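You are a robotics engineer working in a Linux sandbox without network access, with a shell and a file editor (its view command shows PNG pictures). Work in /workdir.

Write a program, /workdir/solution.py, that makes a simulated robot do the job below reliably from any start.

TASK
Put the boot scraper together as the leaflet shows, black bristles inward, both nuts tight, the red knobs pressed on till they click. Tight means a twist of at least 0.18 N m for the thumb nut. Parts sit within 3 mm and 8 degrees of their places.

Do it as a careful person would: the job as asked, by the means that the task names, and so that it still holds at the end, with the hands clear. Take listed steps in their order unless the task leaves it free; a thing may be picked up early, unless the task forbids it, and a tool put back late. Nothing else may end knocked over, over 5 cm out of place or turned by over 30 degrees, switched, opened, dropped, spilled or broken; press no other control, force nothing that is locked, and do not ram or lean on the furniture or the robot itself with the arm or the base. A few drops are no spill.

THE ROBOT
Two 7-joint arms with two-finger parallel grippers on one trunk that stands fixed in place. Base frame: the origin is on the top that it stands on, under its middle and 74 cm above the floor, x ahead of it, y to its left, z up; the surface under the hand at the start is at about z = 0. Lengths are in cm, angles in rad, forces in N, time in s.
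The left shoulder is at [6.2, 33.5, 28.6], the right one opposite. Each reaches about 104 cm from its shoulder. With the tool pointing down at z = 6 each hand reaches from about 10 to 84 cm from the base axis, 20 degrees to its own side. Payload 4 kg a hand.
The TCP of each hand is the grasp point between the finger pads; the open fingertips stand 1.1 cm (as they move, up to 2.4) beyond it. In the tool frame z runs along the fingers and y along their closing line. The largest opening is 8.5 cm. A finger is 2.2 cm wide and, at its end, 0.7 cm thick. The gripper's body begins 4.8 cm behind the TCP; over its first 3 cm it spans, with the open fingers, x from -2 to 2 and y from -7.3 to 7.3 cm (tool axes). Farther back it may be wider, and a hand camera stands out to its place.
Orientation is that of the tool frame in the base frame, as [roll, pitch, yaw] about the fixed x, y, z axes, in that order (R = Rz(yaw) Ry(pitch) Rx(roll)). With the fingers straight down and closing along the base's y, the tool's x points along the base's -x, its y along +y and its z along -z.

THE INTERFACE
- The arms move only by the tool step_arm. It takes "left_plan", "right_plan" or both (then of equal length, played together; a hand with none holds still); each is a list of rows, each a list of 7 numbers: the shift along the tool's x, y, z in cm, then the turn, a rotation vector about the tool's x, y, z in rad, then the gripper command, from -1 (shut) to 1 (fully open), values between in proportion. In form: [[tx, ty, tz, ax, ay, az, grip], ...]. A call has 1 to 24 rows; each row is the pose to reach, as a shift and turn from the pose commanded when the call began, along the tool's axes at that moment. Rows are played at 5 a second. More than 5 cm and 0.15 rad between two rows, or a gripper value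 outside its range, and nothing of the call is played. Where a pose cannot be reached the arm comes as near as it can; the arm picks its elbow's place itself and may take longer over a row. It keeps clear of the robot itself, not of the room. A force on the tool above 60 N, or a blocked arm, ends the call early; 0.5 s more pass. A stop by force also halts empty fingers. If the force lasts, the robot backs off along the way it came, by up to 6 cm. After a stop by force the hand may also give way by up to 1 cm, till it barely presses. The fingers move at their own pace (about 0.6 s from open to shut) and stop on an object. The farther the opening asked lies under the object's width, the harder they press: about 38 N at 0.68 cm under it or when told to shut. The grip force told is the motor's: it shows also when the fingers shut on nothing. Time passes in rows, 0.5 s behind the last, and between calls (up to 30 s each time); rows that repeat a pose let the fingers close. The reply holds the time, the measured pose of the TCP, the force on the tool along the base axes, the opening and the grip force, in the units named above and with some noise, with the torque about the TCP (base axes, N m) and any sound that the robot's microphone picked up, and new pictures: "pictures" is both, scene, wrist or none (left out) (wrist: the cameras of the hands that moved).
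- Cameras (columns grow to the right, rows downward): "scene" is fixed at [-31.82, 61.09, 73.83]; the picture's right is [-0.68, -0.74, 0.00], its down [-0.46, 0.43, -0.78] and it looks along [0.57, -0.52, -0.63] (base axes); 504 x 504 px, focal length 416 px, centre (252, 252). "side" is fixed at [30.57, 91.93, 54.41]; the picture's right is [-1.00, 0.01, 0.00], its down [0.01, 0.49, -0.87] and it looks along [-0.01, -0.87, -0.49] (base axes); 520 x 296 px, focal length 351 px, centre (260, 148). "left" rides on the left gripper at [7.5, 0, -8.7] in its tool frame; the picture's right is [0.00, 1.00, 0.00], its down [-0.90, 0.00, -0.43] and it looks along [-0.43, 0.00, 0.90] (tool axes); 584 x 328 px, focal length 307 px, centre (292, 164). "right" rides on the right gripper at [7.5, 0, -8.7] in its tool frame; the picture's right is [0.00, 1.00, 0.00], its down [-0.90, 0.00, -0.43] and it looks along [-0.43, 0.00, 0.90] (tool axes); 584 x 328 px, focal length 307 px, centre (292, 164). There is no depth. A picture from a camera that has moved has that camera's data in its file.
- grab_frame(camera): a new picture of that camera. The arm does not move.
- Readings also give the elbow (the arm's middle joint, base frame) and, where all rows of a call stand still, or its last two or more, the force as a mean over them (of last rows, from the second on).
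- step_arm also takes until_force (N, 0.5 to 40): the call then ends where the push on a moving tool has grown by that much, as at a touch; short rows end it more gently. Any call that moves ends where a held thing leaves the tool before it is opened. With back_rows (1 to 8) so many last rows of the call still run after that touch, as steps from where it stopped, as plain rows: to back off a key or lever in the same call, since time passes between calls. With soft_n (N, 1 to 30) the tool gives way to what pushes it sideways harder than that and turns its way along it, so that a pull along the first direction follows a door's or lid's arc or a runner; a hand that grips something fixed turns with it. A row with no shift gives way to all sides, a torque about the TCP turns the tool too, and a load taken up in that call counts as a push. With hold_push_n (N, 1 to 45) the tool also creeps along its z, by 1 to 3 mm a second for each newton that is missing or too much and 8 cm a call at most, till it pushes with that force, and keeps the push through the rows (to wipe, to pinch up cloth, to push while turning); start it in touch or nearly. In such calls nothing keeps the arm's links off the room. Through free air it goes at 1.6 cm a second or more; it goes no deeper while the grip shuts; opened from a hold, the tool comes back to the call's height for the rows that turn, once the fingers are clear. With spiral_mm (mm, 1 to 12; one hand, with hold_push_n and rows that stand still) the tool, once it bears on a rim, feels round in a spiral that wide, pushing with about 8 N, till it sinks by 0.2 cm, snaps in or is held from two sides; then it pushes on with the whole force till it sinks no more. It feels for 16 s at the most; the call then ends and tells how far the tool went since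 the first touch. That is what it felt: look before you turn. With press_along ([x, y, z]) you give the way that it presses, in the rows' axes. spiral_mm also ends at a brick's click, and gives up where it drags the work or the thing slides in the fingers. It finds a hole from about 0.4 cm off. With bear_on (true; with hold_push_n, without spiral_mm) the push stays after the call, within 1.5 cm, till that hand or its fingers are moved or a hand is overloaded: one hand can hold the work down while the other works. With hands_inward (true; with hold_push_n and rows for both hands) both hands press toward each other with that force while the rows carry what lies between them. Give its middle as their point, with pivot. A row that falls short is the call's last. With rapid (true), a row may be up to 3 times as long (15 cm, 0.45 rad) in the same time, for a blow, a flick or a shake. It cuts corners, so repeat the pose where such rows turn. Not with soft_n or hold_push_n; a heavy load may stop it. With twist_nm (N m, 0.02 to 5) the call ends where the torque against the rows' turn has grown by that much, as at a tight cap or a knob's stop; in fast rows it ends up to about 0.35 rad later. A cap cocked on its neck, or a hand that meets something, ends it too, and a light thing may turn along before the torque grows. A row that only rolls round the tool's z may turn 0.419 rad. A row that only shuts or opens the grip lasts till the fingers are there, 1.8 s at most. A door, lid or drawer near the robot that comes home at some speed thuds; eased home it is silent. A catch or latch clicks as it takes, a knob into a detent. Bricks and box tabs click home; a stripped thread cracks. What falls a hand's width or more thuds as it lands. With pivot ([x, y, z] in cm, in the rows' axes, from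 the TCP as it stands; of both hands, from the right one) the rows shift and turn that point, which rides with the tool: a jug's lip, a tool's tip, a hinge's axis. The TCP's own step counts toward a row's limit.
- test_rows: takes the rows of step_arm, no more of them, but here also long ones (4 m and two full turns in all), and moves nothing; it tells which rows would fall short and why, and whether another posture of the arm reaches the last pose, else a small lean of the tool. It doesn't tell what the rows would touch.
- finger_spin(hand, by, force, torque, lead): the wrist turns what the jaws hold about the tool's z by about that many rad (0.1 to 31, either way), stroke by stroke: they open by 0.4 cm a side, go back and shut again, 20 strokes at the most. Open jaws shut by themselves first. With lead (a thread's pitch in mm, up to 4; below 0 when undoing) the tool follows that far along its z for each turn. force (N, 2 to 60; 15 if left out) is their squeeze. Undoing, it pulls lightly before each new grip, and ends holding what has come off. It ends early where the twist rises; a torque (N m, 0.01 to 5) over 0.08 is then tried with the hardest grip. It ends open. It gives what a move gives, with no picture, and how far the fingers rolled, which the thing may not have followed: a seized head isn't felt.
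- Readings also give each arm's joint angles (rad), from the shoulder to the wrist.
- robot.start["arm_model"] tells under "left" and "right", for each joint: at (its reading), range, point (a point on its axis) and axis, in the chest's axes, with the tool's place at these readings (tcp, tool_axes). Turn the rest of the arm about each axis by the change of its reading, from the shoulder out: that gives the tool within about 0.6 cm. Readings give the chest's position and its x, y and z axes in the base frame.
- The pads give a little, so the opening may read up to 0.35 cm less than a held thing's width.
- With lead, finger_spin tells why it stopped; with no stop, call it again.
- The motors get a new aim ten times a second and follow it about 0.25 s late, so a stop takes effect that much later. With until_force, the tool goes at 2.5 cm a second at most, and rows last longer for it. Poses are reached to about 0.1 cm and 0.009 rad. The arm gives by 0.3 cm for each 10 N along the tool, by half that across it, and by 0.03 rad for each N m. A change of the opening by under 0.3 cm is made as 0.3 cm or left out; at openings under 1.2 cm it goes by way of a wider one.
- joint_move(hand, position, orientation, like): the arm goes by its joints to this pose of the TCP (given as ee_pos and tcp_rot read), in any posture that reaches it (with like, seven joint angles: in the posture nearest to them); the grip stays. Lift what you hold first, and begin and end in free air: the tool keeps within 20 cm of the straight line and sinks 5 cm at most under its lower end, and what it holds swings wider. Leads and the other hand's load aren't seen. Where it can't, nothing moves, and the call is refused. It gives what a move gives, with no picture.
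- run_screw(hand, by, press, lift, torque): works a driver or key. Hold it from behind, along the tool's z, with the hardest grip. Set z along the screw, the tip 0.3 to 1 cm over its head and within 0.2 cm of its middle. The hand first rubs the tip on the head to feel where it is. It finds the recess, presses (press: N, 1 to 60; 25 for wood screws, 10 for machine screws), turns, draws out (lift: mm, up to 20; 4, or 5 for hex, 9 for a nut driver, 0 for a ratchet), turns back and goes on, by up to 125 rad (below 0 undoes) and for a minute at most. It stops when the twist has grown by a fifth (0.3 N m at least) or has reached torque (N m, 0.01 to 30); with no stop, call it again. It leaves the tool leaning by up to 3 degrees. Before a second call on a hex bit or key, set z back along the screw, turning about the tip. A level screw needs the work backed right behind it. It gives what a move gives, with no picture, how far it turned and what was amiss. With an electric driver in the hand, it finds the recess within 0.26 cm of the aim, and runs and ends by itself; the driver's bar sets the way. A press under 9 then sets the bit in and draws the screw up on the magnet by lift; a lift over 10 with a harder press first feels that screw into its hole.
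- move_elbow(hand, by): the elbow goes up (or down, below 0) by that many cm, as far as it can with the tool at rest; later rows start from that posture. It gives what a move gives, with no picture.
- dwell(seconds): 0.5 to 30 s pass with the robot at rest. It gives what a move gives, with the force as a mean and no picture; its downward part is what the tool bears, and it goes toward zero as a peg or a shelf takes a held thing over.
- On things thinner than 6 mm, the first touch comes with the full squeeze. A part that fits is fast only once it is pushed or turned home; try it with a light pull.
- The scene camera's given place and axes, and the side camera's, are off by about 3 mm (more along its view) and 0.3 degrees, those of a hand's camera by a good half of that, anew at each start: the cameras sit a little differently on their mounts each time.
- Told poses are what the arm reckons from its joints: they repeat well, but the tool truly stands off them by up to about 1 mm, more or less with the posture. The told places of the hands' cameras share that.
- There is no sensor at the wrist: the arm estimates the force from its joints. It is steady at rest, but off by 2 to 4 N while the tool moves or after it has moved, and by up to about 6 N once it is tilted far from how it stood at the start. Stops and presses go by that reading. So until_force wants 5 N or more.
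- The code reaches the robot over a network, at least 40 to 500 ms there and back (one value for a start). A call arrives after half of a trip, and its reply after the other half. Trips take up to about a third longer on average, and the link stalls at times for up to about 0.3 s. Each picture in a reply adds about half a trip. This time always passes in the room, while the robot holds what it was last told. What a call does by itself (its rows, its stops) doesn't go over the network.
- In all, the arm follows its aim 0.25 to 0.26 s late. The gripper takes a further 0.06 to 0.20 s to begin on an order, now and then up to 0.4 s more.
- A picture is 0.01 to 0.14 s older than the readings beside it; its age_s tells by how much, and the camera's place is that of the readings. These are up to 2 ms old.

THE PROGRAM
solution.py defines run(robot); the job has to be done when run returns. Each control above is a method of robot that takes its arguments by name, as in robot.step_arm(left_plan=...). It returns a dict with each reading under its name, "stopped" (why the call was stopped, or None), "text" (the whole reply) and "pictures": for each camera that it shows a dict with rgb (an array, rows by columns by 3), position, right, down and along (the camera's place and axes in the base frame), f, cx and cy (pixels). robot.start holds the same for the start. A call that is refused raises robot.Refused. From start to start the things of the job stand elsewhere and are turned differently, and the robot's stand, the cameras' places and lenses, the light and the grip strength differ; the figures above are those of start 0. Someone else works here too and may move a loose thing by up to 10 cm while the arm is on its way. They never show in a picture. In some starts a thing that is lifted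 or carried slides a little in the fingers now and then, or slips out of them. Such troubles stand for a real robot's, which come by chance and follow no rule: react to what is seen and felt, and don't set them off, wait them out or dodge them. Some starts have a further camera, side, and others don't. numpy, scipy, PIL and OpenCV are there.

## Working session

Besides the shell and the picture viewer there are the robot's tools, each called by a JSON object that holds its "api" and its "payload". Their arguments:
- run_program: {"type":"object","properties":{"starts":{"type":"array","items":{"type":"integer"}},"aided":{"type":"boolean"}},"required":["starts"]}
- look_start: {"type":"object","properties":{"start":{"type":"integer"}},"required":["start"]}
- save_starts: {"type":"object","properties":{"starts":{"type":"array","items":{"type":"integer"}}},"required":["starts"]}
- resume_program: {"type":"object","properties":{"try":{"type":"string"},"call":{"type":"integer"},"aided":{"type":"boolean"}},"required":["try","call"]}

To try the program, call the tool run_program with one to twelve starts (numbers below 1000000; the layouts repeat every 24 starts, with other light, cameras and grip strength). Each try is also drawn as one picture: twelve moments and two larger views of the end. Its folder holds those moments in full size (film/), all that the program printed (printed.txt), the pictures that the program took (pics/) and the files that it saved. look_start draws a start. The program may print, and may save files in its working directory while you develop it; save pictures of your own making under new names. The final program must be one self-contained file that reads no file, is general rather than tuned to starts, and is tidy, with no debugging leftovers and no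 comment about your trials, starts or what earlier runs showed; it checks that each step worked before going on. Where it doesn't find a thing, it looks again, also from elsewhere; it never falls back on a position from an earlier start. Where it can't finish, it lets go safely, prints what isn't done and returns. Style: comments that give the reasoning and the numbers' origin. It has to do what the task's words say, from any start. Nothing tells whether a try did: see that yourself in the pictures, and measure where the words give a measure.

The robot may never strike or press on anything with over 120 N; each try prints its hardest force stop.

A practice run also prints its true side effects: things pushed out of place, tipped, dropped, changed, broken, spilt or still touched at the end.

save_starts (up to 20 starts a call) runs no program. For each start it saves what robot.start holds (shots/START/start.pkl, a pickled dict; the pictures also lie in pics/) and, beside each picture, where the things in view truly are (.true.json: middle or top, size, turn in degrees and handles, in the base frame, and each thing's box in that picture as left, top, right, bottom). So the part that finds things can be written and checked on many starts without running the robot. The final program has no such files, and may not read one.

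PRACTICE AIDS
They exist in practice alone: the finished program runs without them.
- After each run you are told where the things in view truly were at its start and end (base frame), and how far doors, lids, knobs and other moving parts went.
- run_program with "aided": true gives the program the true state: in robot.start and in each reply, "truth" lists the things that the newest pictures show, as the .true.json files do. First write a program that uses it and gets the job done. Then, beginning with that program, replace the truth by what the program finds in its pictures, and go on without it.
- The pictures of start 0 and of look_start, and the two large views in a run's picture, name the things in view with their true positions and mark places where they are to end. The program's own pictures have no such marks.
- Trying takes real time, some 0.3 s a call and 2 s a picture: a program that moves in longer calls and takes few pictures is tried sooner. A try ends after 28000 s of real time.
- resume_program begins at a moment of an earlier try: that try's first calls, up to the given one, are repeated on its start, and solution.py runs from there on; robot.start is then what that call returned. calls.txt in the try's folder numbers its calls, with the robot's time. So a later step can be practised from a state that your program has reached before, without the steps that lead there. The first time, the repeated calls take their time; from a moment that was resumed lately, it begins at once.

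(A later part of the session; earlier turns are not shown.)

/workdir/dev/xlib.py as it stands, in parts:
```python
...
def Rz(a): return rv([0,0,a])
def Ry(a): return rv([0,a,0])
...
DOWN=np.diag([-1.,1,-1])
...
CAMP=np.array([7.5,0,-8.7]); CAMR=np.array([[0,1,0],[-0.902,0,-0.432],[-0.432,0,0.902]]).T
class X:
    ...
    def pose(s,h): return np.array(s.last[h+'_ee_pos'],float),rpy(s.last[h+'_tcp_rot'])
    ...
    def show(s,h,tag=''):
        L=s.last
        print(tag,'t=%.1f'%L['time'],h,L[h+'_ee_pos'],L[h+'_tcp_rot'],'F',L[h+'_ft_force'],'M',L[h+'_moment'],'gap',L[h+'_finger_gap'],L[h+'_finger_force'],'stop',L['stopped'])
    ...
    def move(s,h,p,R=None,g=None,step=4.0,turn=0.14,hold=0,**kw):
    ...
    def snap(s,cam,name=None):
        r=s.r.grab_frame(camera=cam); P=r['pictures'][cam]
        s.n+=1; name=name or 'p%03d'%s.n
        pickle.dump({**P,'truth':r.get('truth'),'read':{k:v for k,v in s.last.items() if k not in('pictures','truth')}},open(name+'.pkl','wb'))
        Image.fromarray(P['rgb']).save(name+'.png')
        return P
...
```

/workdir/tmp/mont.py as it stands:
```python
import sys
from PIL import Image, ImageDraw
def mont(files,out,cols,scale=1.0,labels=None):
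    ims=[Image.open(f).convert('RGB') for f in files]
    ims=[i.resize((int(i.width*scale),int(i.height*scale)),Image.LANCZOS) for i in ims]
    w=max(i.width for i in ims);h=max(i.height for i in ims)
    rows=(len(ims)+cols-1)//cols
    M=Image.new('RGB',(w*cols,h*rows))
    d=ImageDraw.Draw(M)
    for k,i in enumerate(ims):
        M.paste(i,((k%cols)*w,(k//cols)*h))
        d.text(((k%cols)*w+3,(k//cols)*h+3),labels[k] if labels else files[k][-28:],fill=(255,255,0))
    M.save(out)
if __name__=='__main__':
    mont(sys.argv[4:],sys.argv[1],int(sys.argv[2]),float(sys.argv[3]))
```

View /workdir/tmp/a.png

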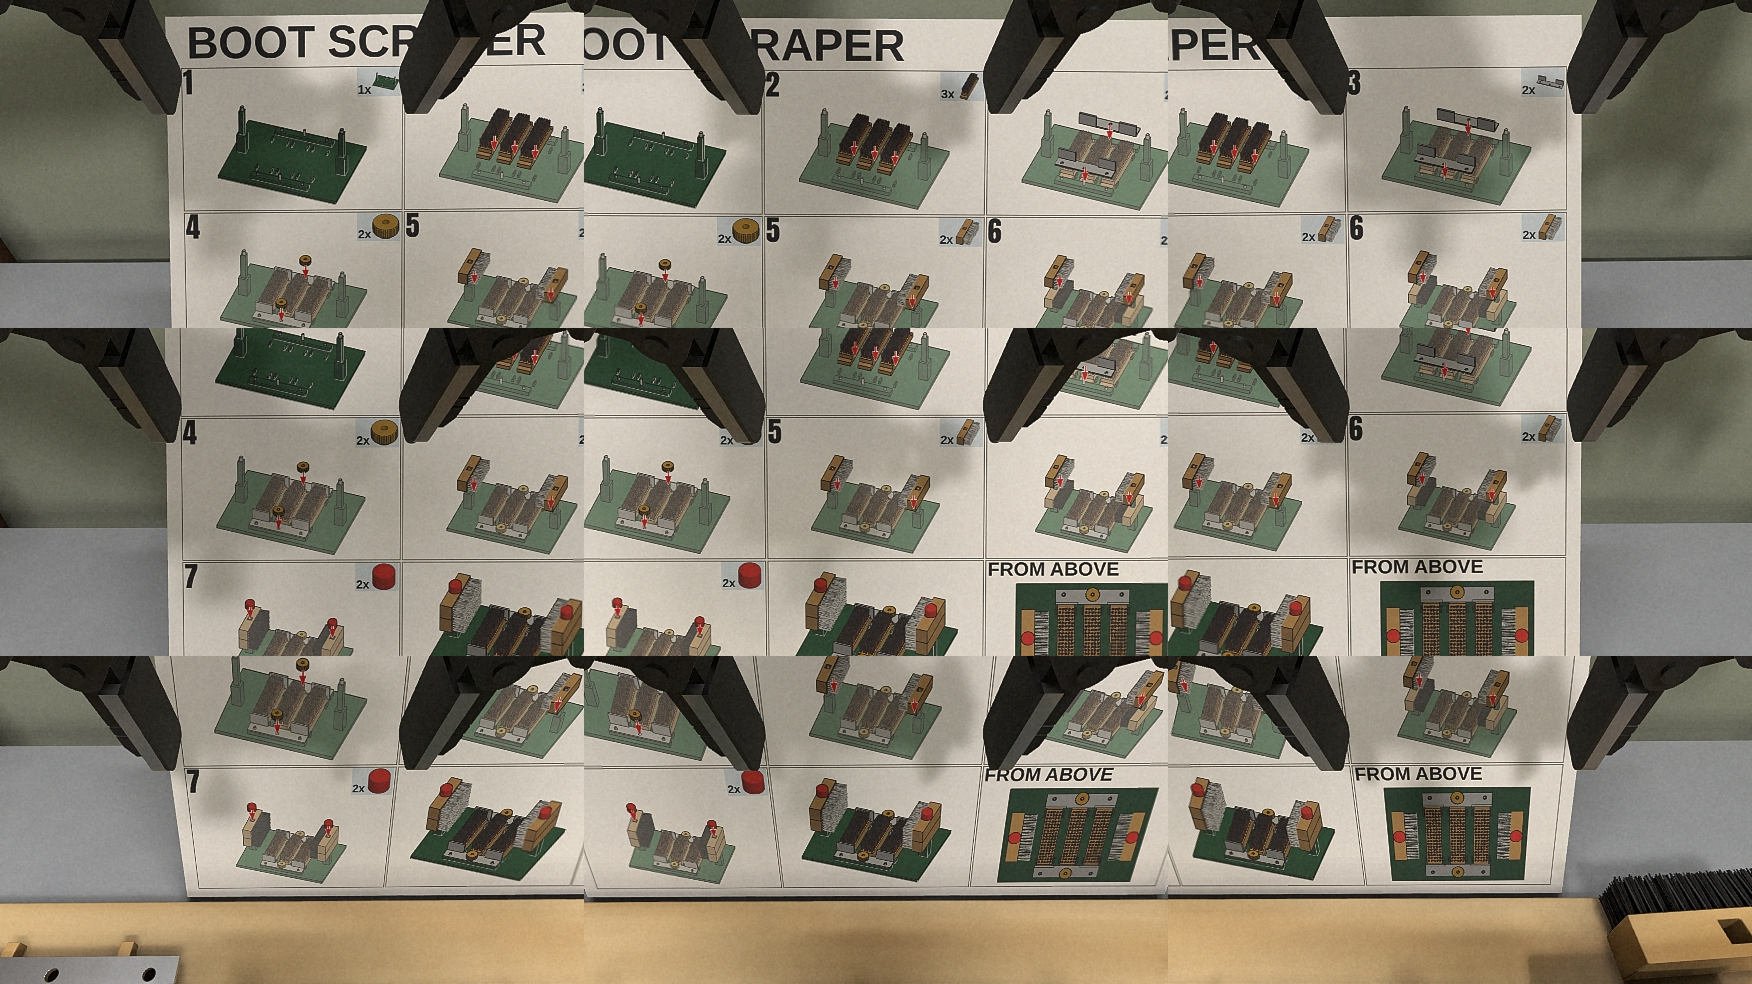

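View /workdir/runs/003_start2/film.png

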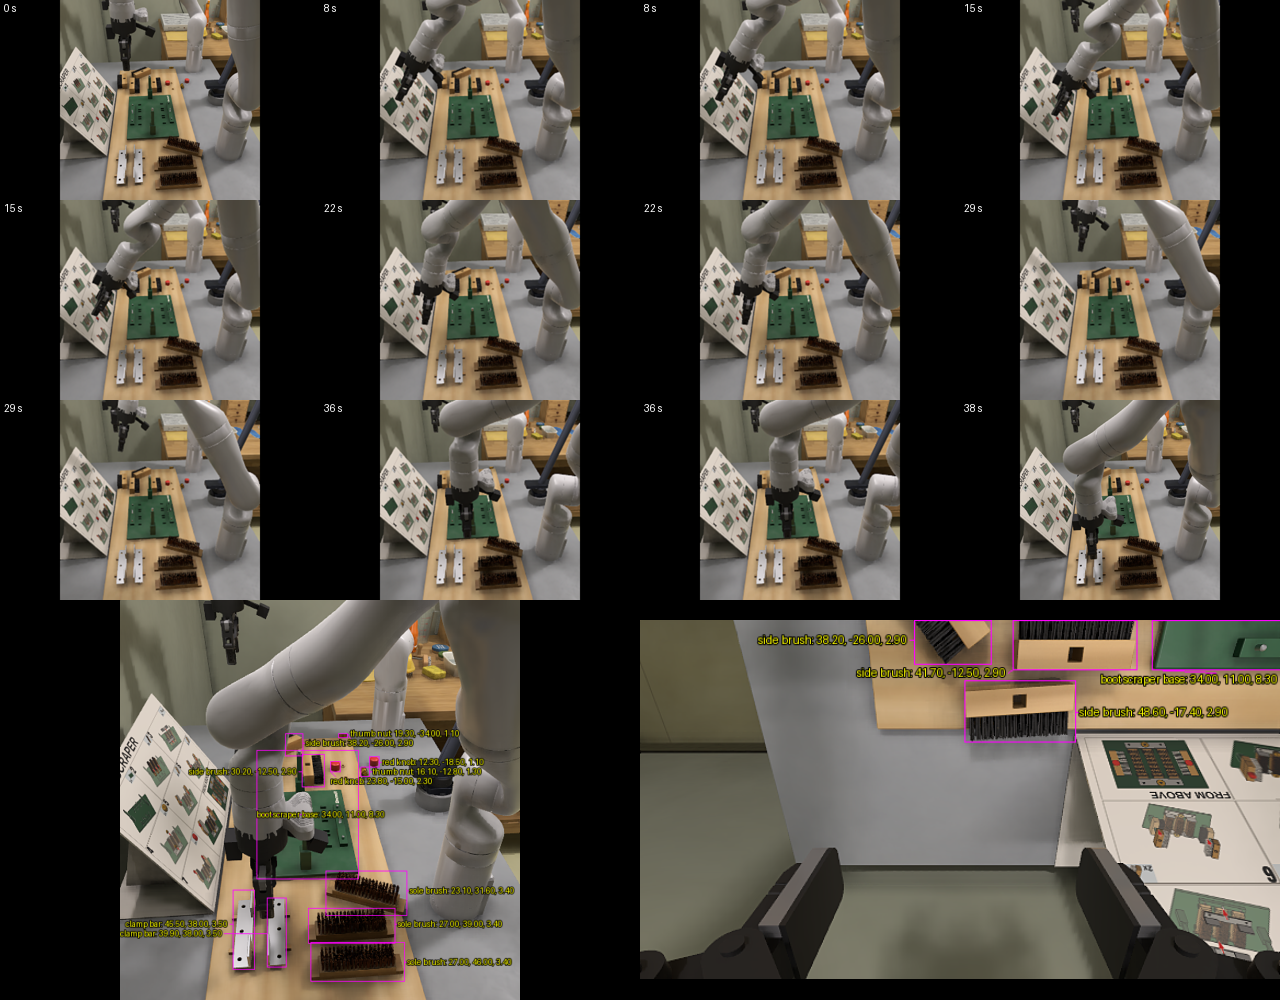

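```bash
cd /workdir; python3 - <<'E'
from PIL import Image
d='/workdir/runs/003_start2/'
M=Image.new('RGB',(1600,1000))
M.paste(Image.open(d+'leaf_02.png').rotate(180).crop((190,65,400,215)).resize((800,500),Image.LANCZOS),(0,0))
M.paste(Image.open(d+'leaf_22.png').rotate(180).crop((190,100,400,235)).resize((800,500),Image.LANCZOS),(800,0))
M.paste(Image.open(d+'leaf_21.png').rotate(180).crop((190,100,400,235)).resize((800,500),Image.LANCZOS),(0,500))
M.paste(Image.open(d+'leaf_10.png').rotate(180).crop((190,90,400,235)).resize((800,500),Image.LANCZOS),(800,500))
M.save('/workdir/tmp/a.png')
E
d=runs/003_start2; python3 tmp/mont.py tmp/b.png 2 1.6 $d/base_top.png $d/base_obl.png $d/bars.png $d/bars2.png
```

```text
(no output)
```

View /workdir/tmp/a.png

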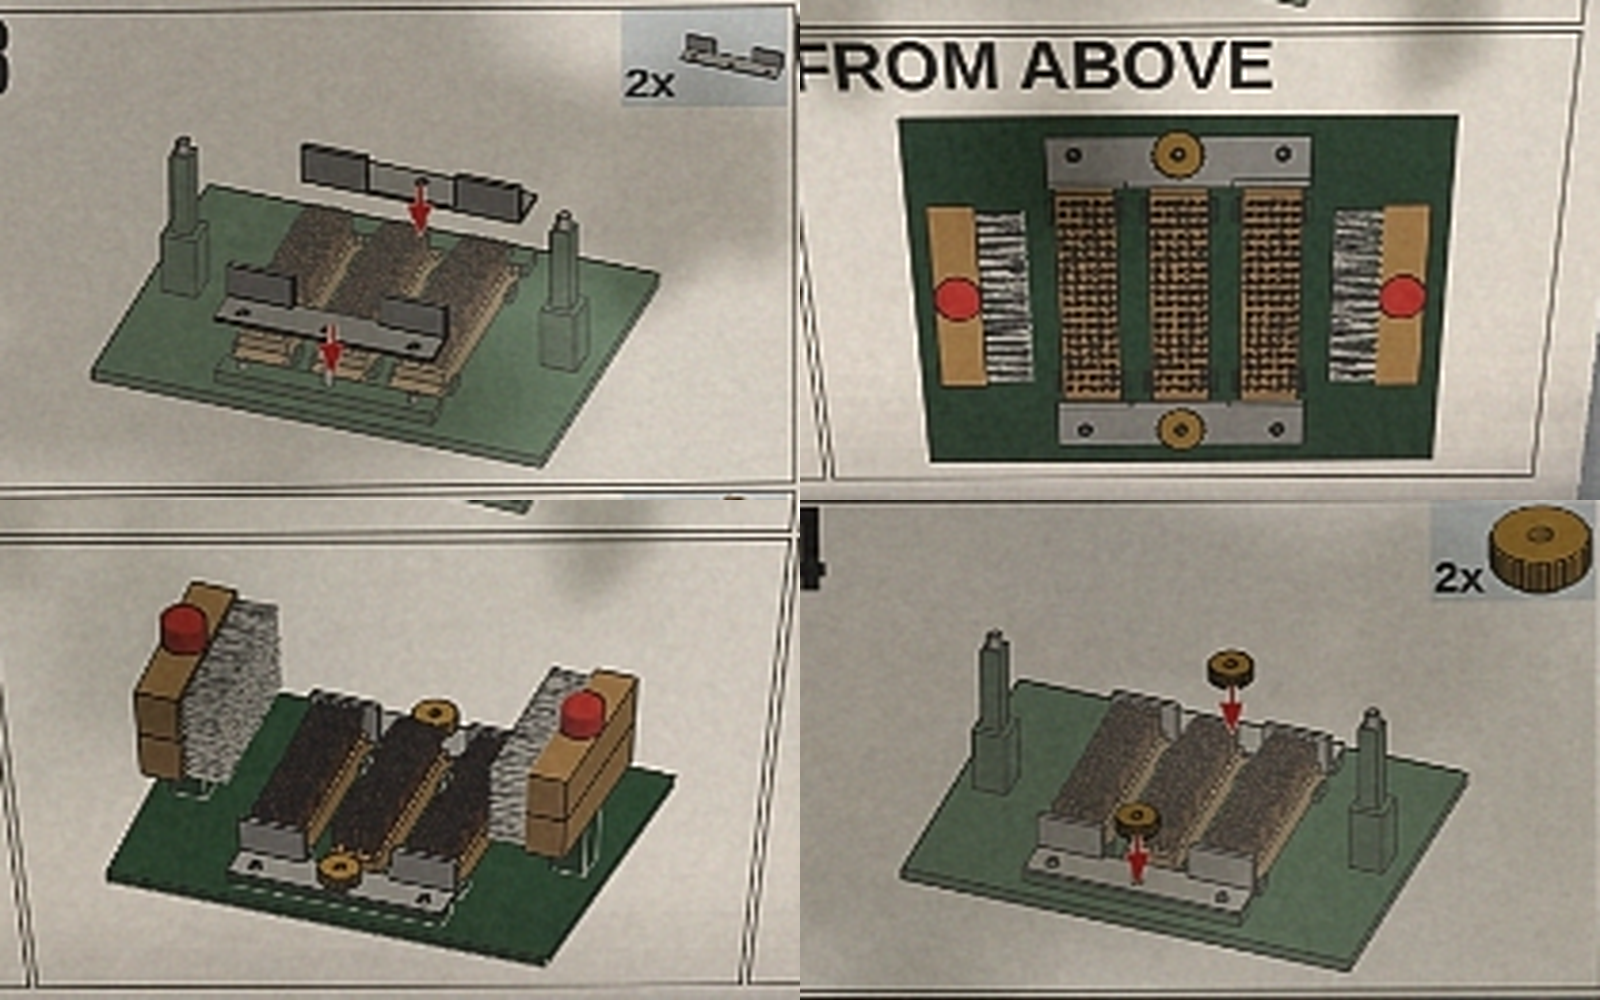

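View /workdir/tmp/b.png

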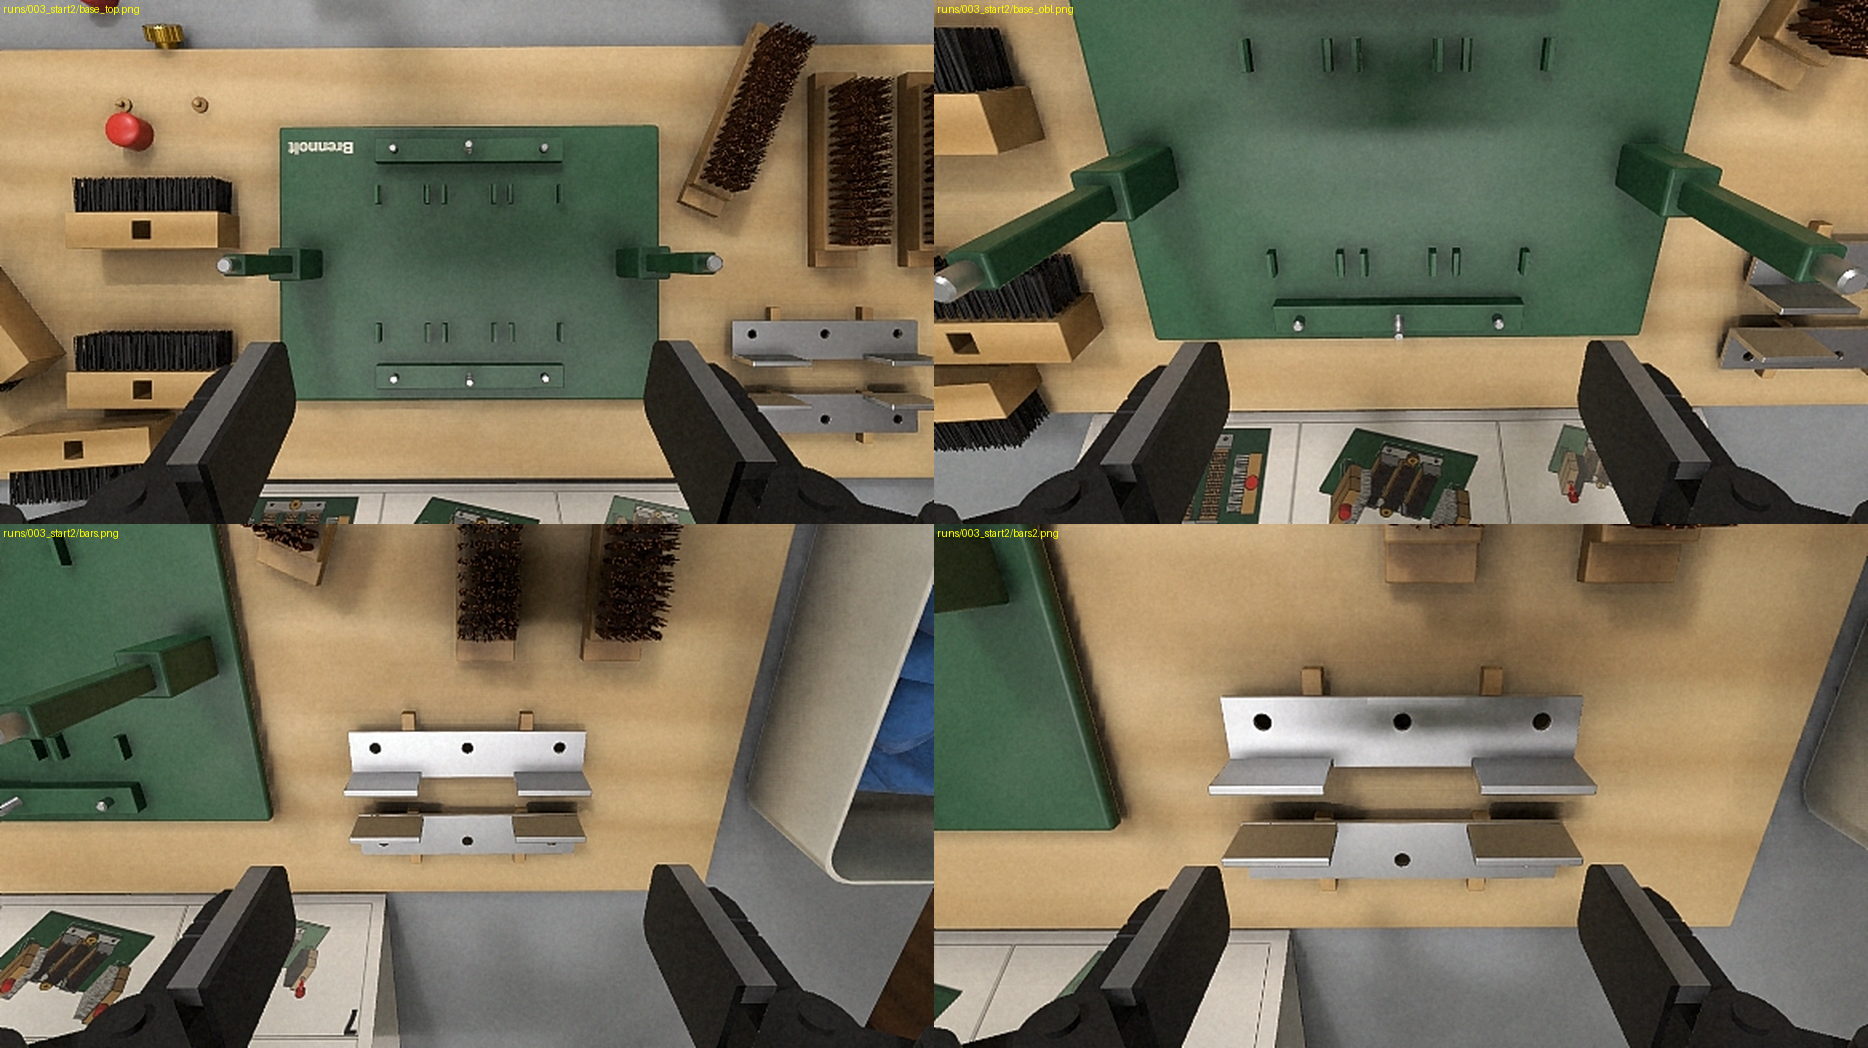

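```bash
cd /workdir; cat > dev/e2.py <<'E'
def run(robot):
    x=X(robot)
    h='left'
    # start 22: base at (34,1)
    def shot(name,t,d,yaw,pitch,up=True):
        R=Rz(yaw*D)@Ry(pitch*D)@DOWN
        c=np.array(t,float)-R@CAMR[:,2]*d; p=c-R@CAMP
        p0,R0=x.pose(h)
        if up:
            x.move(h,[p0[0],p0[1],max(p0[2],24)])
            x.move(h,[p[0],p[1],max(p[2],24)],R)
        x.move(h,p,R,hold=2); x.show(h,name); x.snap(h,name)
    shot('ledge_far_top',[42.8,1,3],17,0,10)
    shot('ledge_far_obl',[42.8,1,3],19,0,-25,False)
    shot('ledge_near_top',[25.2,1,3],17,0,10)
    shot('ledge_near_obl',[25.2,1,3],19,0,-30,False)
    shot('post_l',[34,12.5,11],24,0,-35)
    shot('post_l_tip',[34,12.5,15],16,0,-30,False)
    shot('post_l_top',[34,12.5,15],16,0,25)
    shot('sole_top',[23.4,35.2,3],22,-90,25)
    shot('sole_a',[18.7,23,3],22,-80,-20)
    shot('sole_b',[23.4,35.2,3],22,5,-20)
    shot('bar_end',[42.7,28,3],22,-90,-20)
    shot('bar_top',[42.7,28,3],17,0,25)
    x.move(h,[35,10,30],DOWN)
    x.move('right',[50,-60,40],Rz(-30*D)@DOWN)
    shot('side_top',[30.2,-22.5,4.6],18,0,25)
    shot('side_obl',[30.2,-22.5,3],20,-90,-20)
    shot('small',[17,-30,1],26,-100,0)
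    shot('small2',[19,-30,1],22,-110,-15)
    shot('nut',[12.2,-19.9,1],18,-100,-10)
    x.snap('scene','scene')
E
cat dev/xlib.py dev/e2.py > solution.py
```

```text
(no output)
```

{"api": "run_program", "payload": {"starts": [22], "aided": true}}

```text
start 22: the program ran to its end; ended at 85 s after 65 calls; force stops 0; side effects: none; picture: runs/004_start22/film.png
truly, at the start (base frame, cm): sole brush middle [13.6, 6.3, 3.0], turned 111.0 degrees; sole brush middle [18.7, 23.0, 3.4], turned 102.0 degrees; sole brush middle [23.4, 35.2, 3.4], turned 5.0 degrees; clamp bar middle [40.0, 28.0, 3.5], turned -90.0 degrees; clamp bar middle [45.5, 28.0, 3.5], turned 90.0 degrees; side brush middle [30.2, -22.5, 2.9], turned -180.0 degrees; side brush middle [30.2, -36.5, 2.9], turned -180.0 degrees; side brush middle [42.8, -32.4, 2.9], turned -74.0 degrees; side brush middle [46.7, -44.5, 2.6], turned -136.0 degrees; thumb nut middle [12.2, -19.9, 0.8], turned 166.0 degrees; red knob middle [21.5, -32.0, 2.3], turned -90.0 degrees; thumb nut middle [15.4, -37.9, 1.3], turned -96.0 degrees; red knob middle [15.4, -29.8, 1.3], turned 91.0 degrees; boot scraper leaflet middle [61.3, 1.0, 13.3], turned -90.0 degrees; boot scraper base middle [34.0, 1.0, 8.3], turned -90.0 degrees; boot scraper board middle [34.0, 1.0, 1.0], turned -90.0 degrees
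truly, at the end (base frame, cm): sole brush middle [13.6, 6.3, 3.0], turned 111.0 degrees; sole brush middle [18.7, 23.0, 3.4], turned 102.0 degrees; sole brush middle [23.4, 35.2, 3.4], turned 5.0 degrees; clamp bar middle [40.0, 28.0, 3.5], turned -90.0 degrees; clamp bar middle [45.5, 28.0, 3.5], turned 90.0 degrees; side brush middle [30.2, -22.5, 2.9], turned -180.0 degrees; side brush middle [30.2, -36.5, 2.9], turned -180.0 degrees; side brush middle [42.8, -32.4, 2.9], turned -74.0 degrees; side brush middle [46.7, -44.5, 2.6], turned -136.0 degrees; thumb nut middle [12.2, -19.9, 0.8], turned 166.0 degrees; red knob middle [21.5, -32.0, 2.3], turned -90.0 degrees; thumb nut middle [15.4, -37.9, 1.3], turned -96.0 degrees; red knob middle [15.4, -29.8, 1.3], turned 91.0 degrees; boot scraper base middle [34.0, 1.0, 8.3], turned -90.0 degrees; boot scraper board middle [34.0, 1.0, 1.0], turned -90.0 degrees
ledge_far_top t=4.5 left [44.09, 0.97, 9.5] [-3.137, -0.171, 3.141] F [-0.3, -2.2, 1.2] M [0.46, -0.31, 0.24] gap 8.5 0.1 stop None
ledge_far_obl t=6.9 left [38.65, 0.98, 10.35] [3.138, 0.435, -3.141] F [0.8, 0.2, 0.5] M [0.16, -0.11, -0.16] gap 8.5 0.0 stop None
ledge_near_top t=12.2 left [26.38, 1.03, 9.53] [3.138, -0.18, 3.14] F [-1.4, 0.5, 2.3] M [0.03, -0.49, 0.32] gap 8.5 0.1 stop None
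ledge_near_obl t=14.8 left [20.39, 0.93, 9.97] [-3.142, 0.518, -3.136] F [-1.0, 2.2, 1.3] M [-0.11, -0.24, -0.29] gap 8.5 0.0 stop None
post_l t=19.2 left [24.22, 12.55, 19.99] [3.14, 0.609, -3.14] F [0.1, -0.4, 1.0] M [0.21, -0.11, -0.12] gap 8.5 0.1 stop None
post_l_tip t=21.1 left [31.56, 12.48, 20.24] [3.137, 0.527, 3.14] F [-0.2, 1.5, 0.7] M [-0.17, -0.18, -0.11] gap 8.5 0.1 stop None
post_l_top t=26.4 left [36.87, 12.53, 19.94] [3.138, -0.438, 3.142] F [-0.5, -1.4, 0.9] M [0.28, -0.2, 0.22] gap 8.5 0.0 stop None
sole_top t=32.6 left [23.27, 32.33, 13.99] [-3.14, -0.44, 1.571] F [-0.8, 1.0, 0.6] M [0.07, -0.21, 0.15] gap 8.5 0.0 stop None
sole_a t=36.5 left [19.77, 29.84, 23.99] [3.124, 0.066, 1.682] F [-2.2, 0.1, 1.5] M [0.03, -0.42, 0.17] gap 8.5 0.0 stop None
sole_b t=39.2 left [19.77, 29.85, 23.99] [3.124, 0.066, 1.682] F [-2.2, 0.2, 1.6] M [0.02, -0.43, 0.18] gap 8.5 0.0 stop None
bar_end t=42.5 left [34.25, 32.19, 23.63] [3.136, 0.244, 1.614] F [-0.6, -0.4, 0.1] M [-0.06, -0.29, 0.35] gap 8.5 0.0 stop None
bar_top t=48.4 left [45.64, 28.01, 8.91] [-3.138, -0.438, -3.14] F [-0.8, -1.8, 2.5] M [0.38, -0.46, 0.32] gap 8.5 0.1 stop None
side_top t=59.3 left [33.24, -22.5, 11.63] [-3.14, -0.436, -3.138] F [-0.1, -0.2, 2.0] M [0.18, -0.28, 0.46] gap 8.5 0.1 stop None
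side_obl t=67.5 left [30.18, -18.26, 11.45] [3.14, 0.347, 1.571] F [-1.5, 0.1, 0.7] M [-0.01, -0.3, 0.19] gap 8.5 0.1 stop None
small t=73.9 left [17.66, -26.29, 15.68] [3.138, -0.002, 1.393] F [-1.5, -0.1, -0.3] M [0.09, -0.31, 0.48] gap 8.5 0.0 stop None
small2 t=79.3 left [20.59, -25.47, 11.2] [-3.14, 0.262, 1.223] F [-0.4, -1.5, 0.7] M [0.37, -0.5, 0.34] gap 8.5 0.0 stop None
nut t=84.2 left [12.42, -18.4, 8.38] [-3.138, 0.174, 1.4] F [-0.9, -0.8, 2.3] M [0.14, -0.29, 0.32] gap 8.5 0.1 stop None
```

```bash
cd /workdir; d=runs/004_start22; python3 tmp/mont.py tmp/a.png 3 1.1 $d/{ledge_far_top,ledge_far_obl,ledge_near_top,ledge_near_obl,post_l,post_l_tip,post_l_top,sole_top,sole_a}.png;  python3 tmp/mont.py tmp/b.png 3 1.1 $d/{bar_top,side_top,side_obl,small,small2,nut}.png
```

```text
(no output)
```

View /workdir/tmp/a.png

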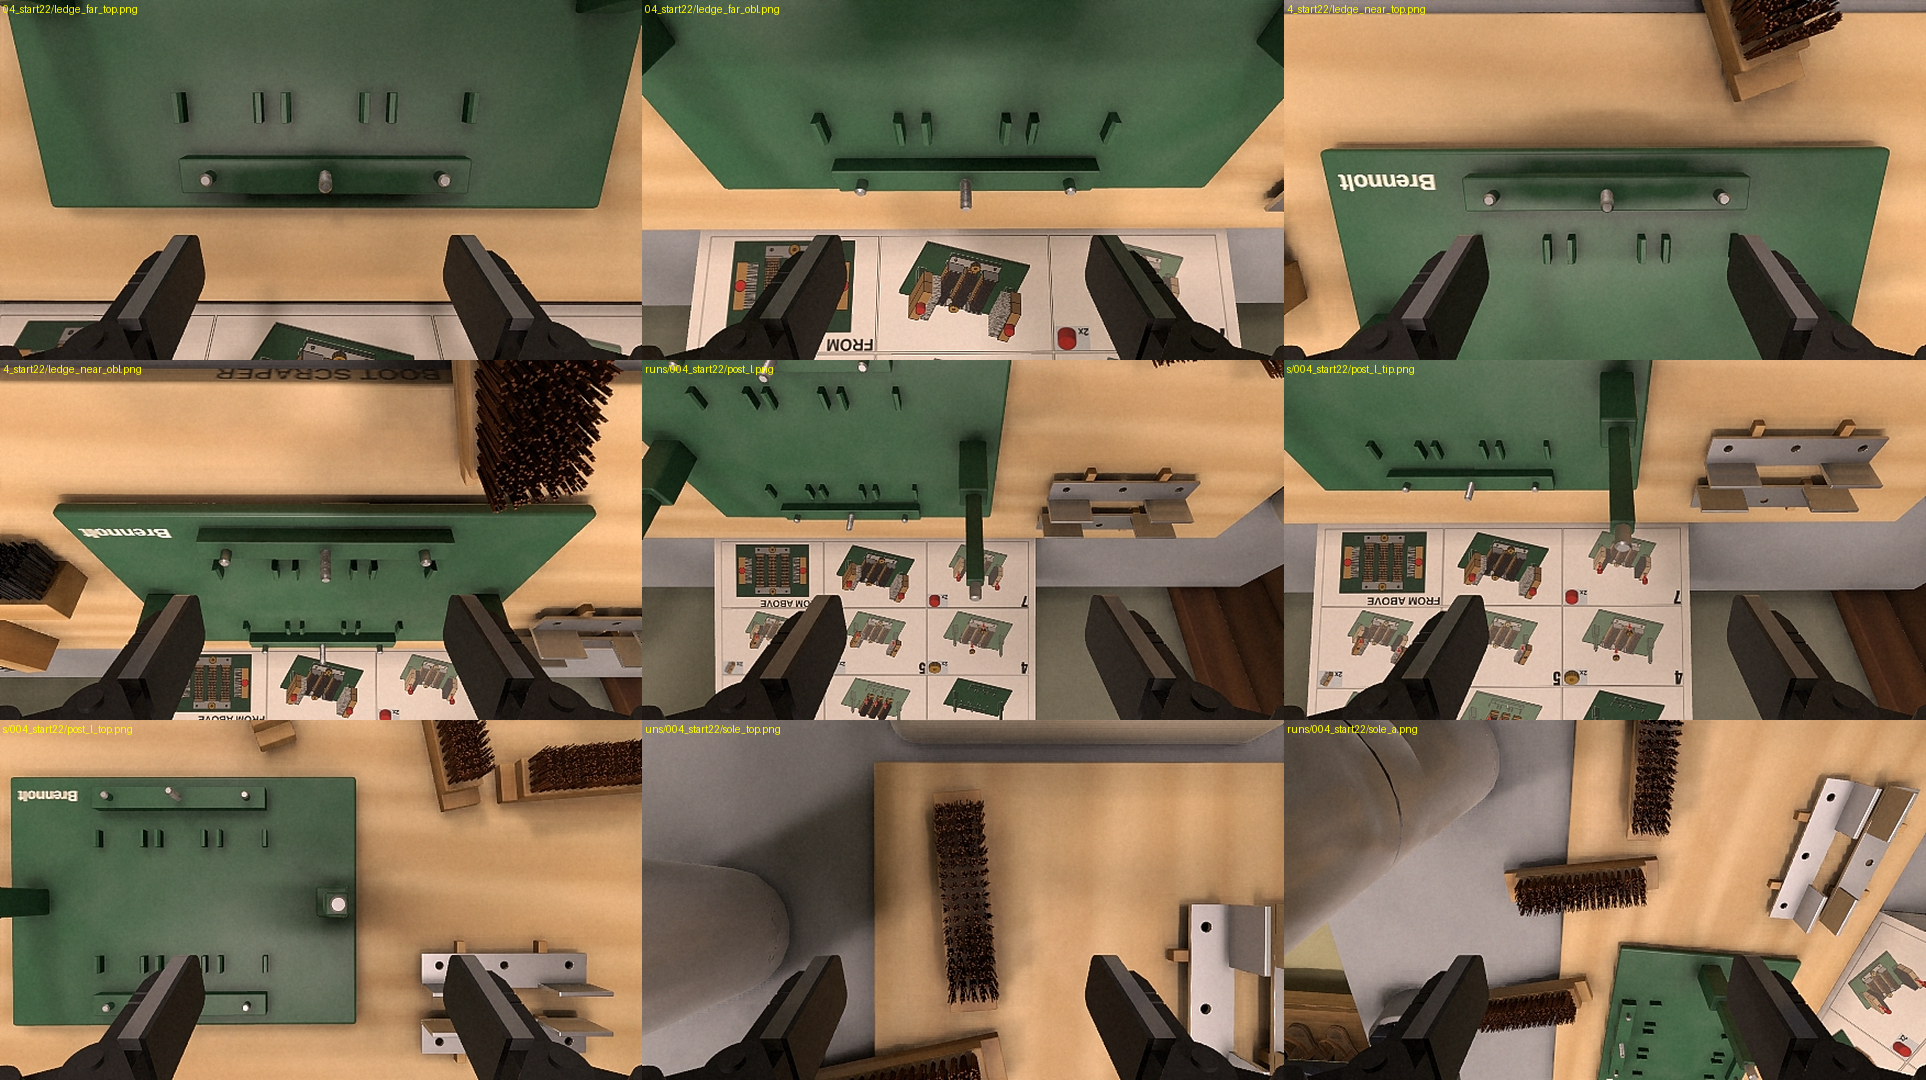

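View /workdir/tmp/b.png

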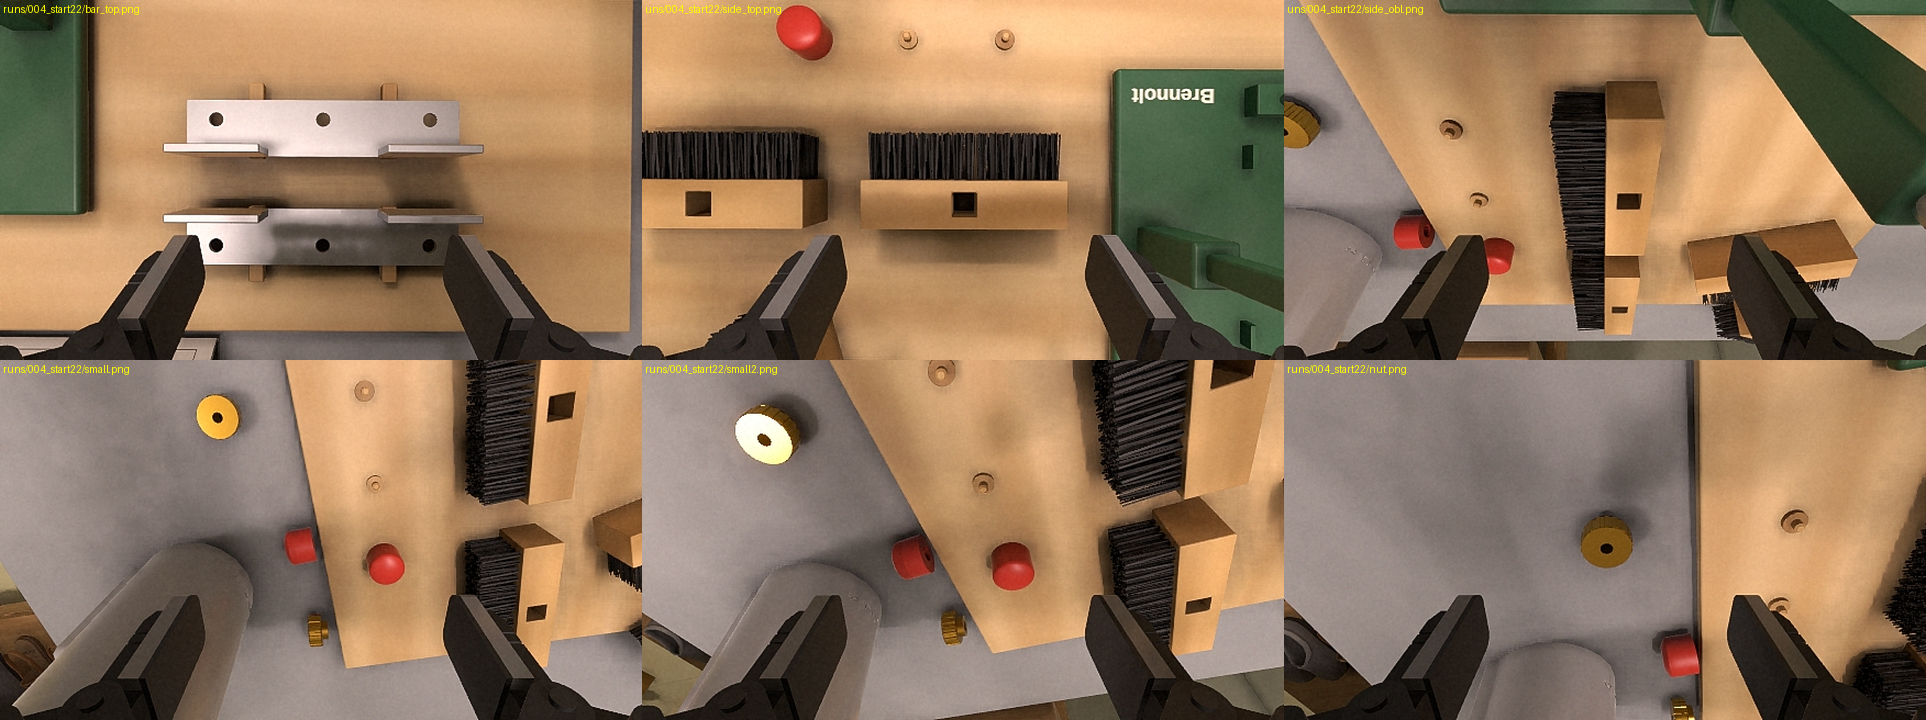

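```bash
cd /workdir; cat > dev/viz.py <<'E'
import numpy as np, pickle, cv2
from PIL import Image, ImageDraw
def load(f): return pickle.load(open(f,'rb'))
def proj(P,X):
    d=np.asarray(X,float)-P['position']; z=d@P['along']
    return np.stack([P['cx']+P['f']*(d@P['right'])/z, P['cy']+P['f']*(d@P['down'])/z],-1)
def back(P,uv,z):
    uv=np.asarray(uv,float)
    r=P['along']+((uv[...,0]-P['cx'])/P['f'])[...,None]*P['right']+((uv[...,1]-P['cy'])/P['f'])[...,None]*P['down']
    t=(z-P['position'][2])/r[...,2]
    return P['position']+r*t[...,None]
def rect(P,o,a,b,ra,rb,s=60,grid=1.0,gain=1.0):
    """plane o + i*a + j*b"""
    o,a,b=[np.array(v,float) for v in (o,a,b)]
    A=np.arange(ra[0],ra[1],1/s); B=np.arange(rb[0],rb[1],1/s)
    X=o+A[None,:,None]*a+B[:,None,None]*b
    uv=(proj(P,X)-0.5).astype(np.float32)
    im=cv2.remap(P['rgb'],uv[...,0],uv[...,1],cv2.INTER_CUBIC)
    im=np.clip(im.astype(float)*gain,0,255).astype(np.uint8)
    I=Image.fromarray(im); d=ImageDraw.Draw(I)
    for g in np.arange(np.ceil(ra[0]/grid)*grid,ra[1],grid):
        x=(g-ra[0])*s; d.text((x+2,0),'%g'%g,fill=(0,255,255))
        for h in np.arange(np.ceil(rb[0]/grid)*grid,rb[1],grid):
            y=(h-rb[0])*s; d.line([x-3,y,x+3,y],fill=(0,255,255)); d.line([x,y-3,x,y+3],fill=(0,255,255))
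    for h in np.arange(np.ceil(rb[0]/grid)*grid,rb[1],grid): d.text((0,(h-rb[0])*s+2),'%g'%h,fill=(0,255,255))
    return I
def stack(ims,out,cols=1):
    rows=[ims[i:i+cols] for i in range(0,len(ims),cols)]
    W=max(sum(i.width for i in r) for r in rows); H=sum(max(i.height for i in r) for r in rows)
    M=Image.new('RGB',(W,H)); y=0
    for r in rows:
        x=0
        for i in r: M.paste(i,(x,y)); x+=i.width
        y+=max(i.height for i in r)
    M.save(out)
E
python3 - <<'E'
import sys; sys.path.insert(0,'/workdir/dev')
from viz import *
d='/workdir/runs/004_start22/'
a=rect(load(d+'ledge_far_top.pkl'),[34,1,2.9],[0,1,0],[1,0,0],(-8,8),(3.5,11),s=70,gain=1.8)
b=rect(load(d+'ledge_far_obl.pkl'),[42.8,1,0],[0,1,0],[0,0,-1],(-8,8),(-6,-1),s=70,gain=1.8)
c=rect(load(d+'post_l.pkl'),[33.4,12.5,0],[0,1,0],[0,0,-1],(-3,3),(-17,-1),s=55,gain=1.8)
stack([a,b],'/workdir/tmp/a.png')
stack([Image.open('/workdir/tmp/a.png'),c],'/workdir/tmp/a.png',2)
E
```

```text
(no output)
```

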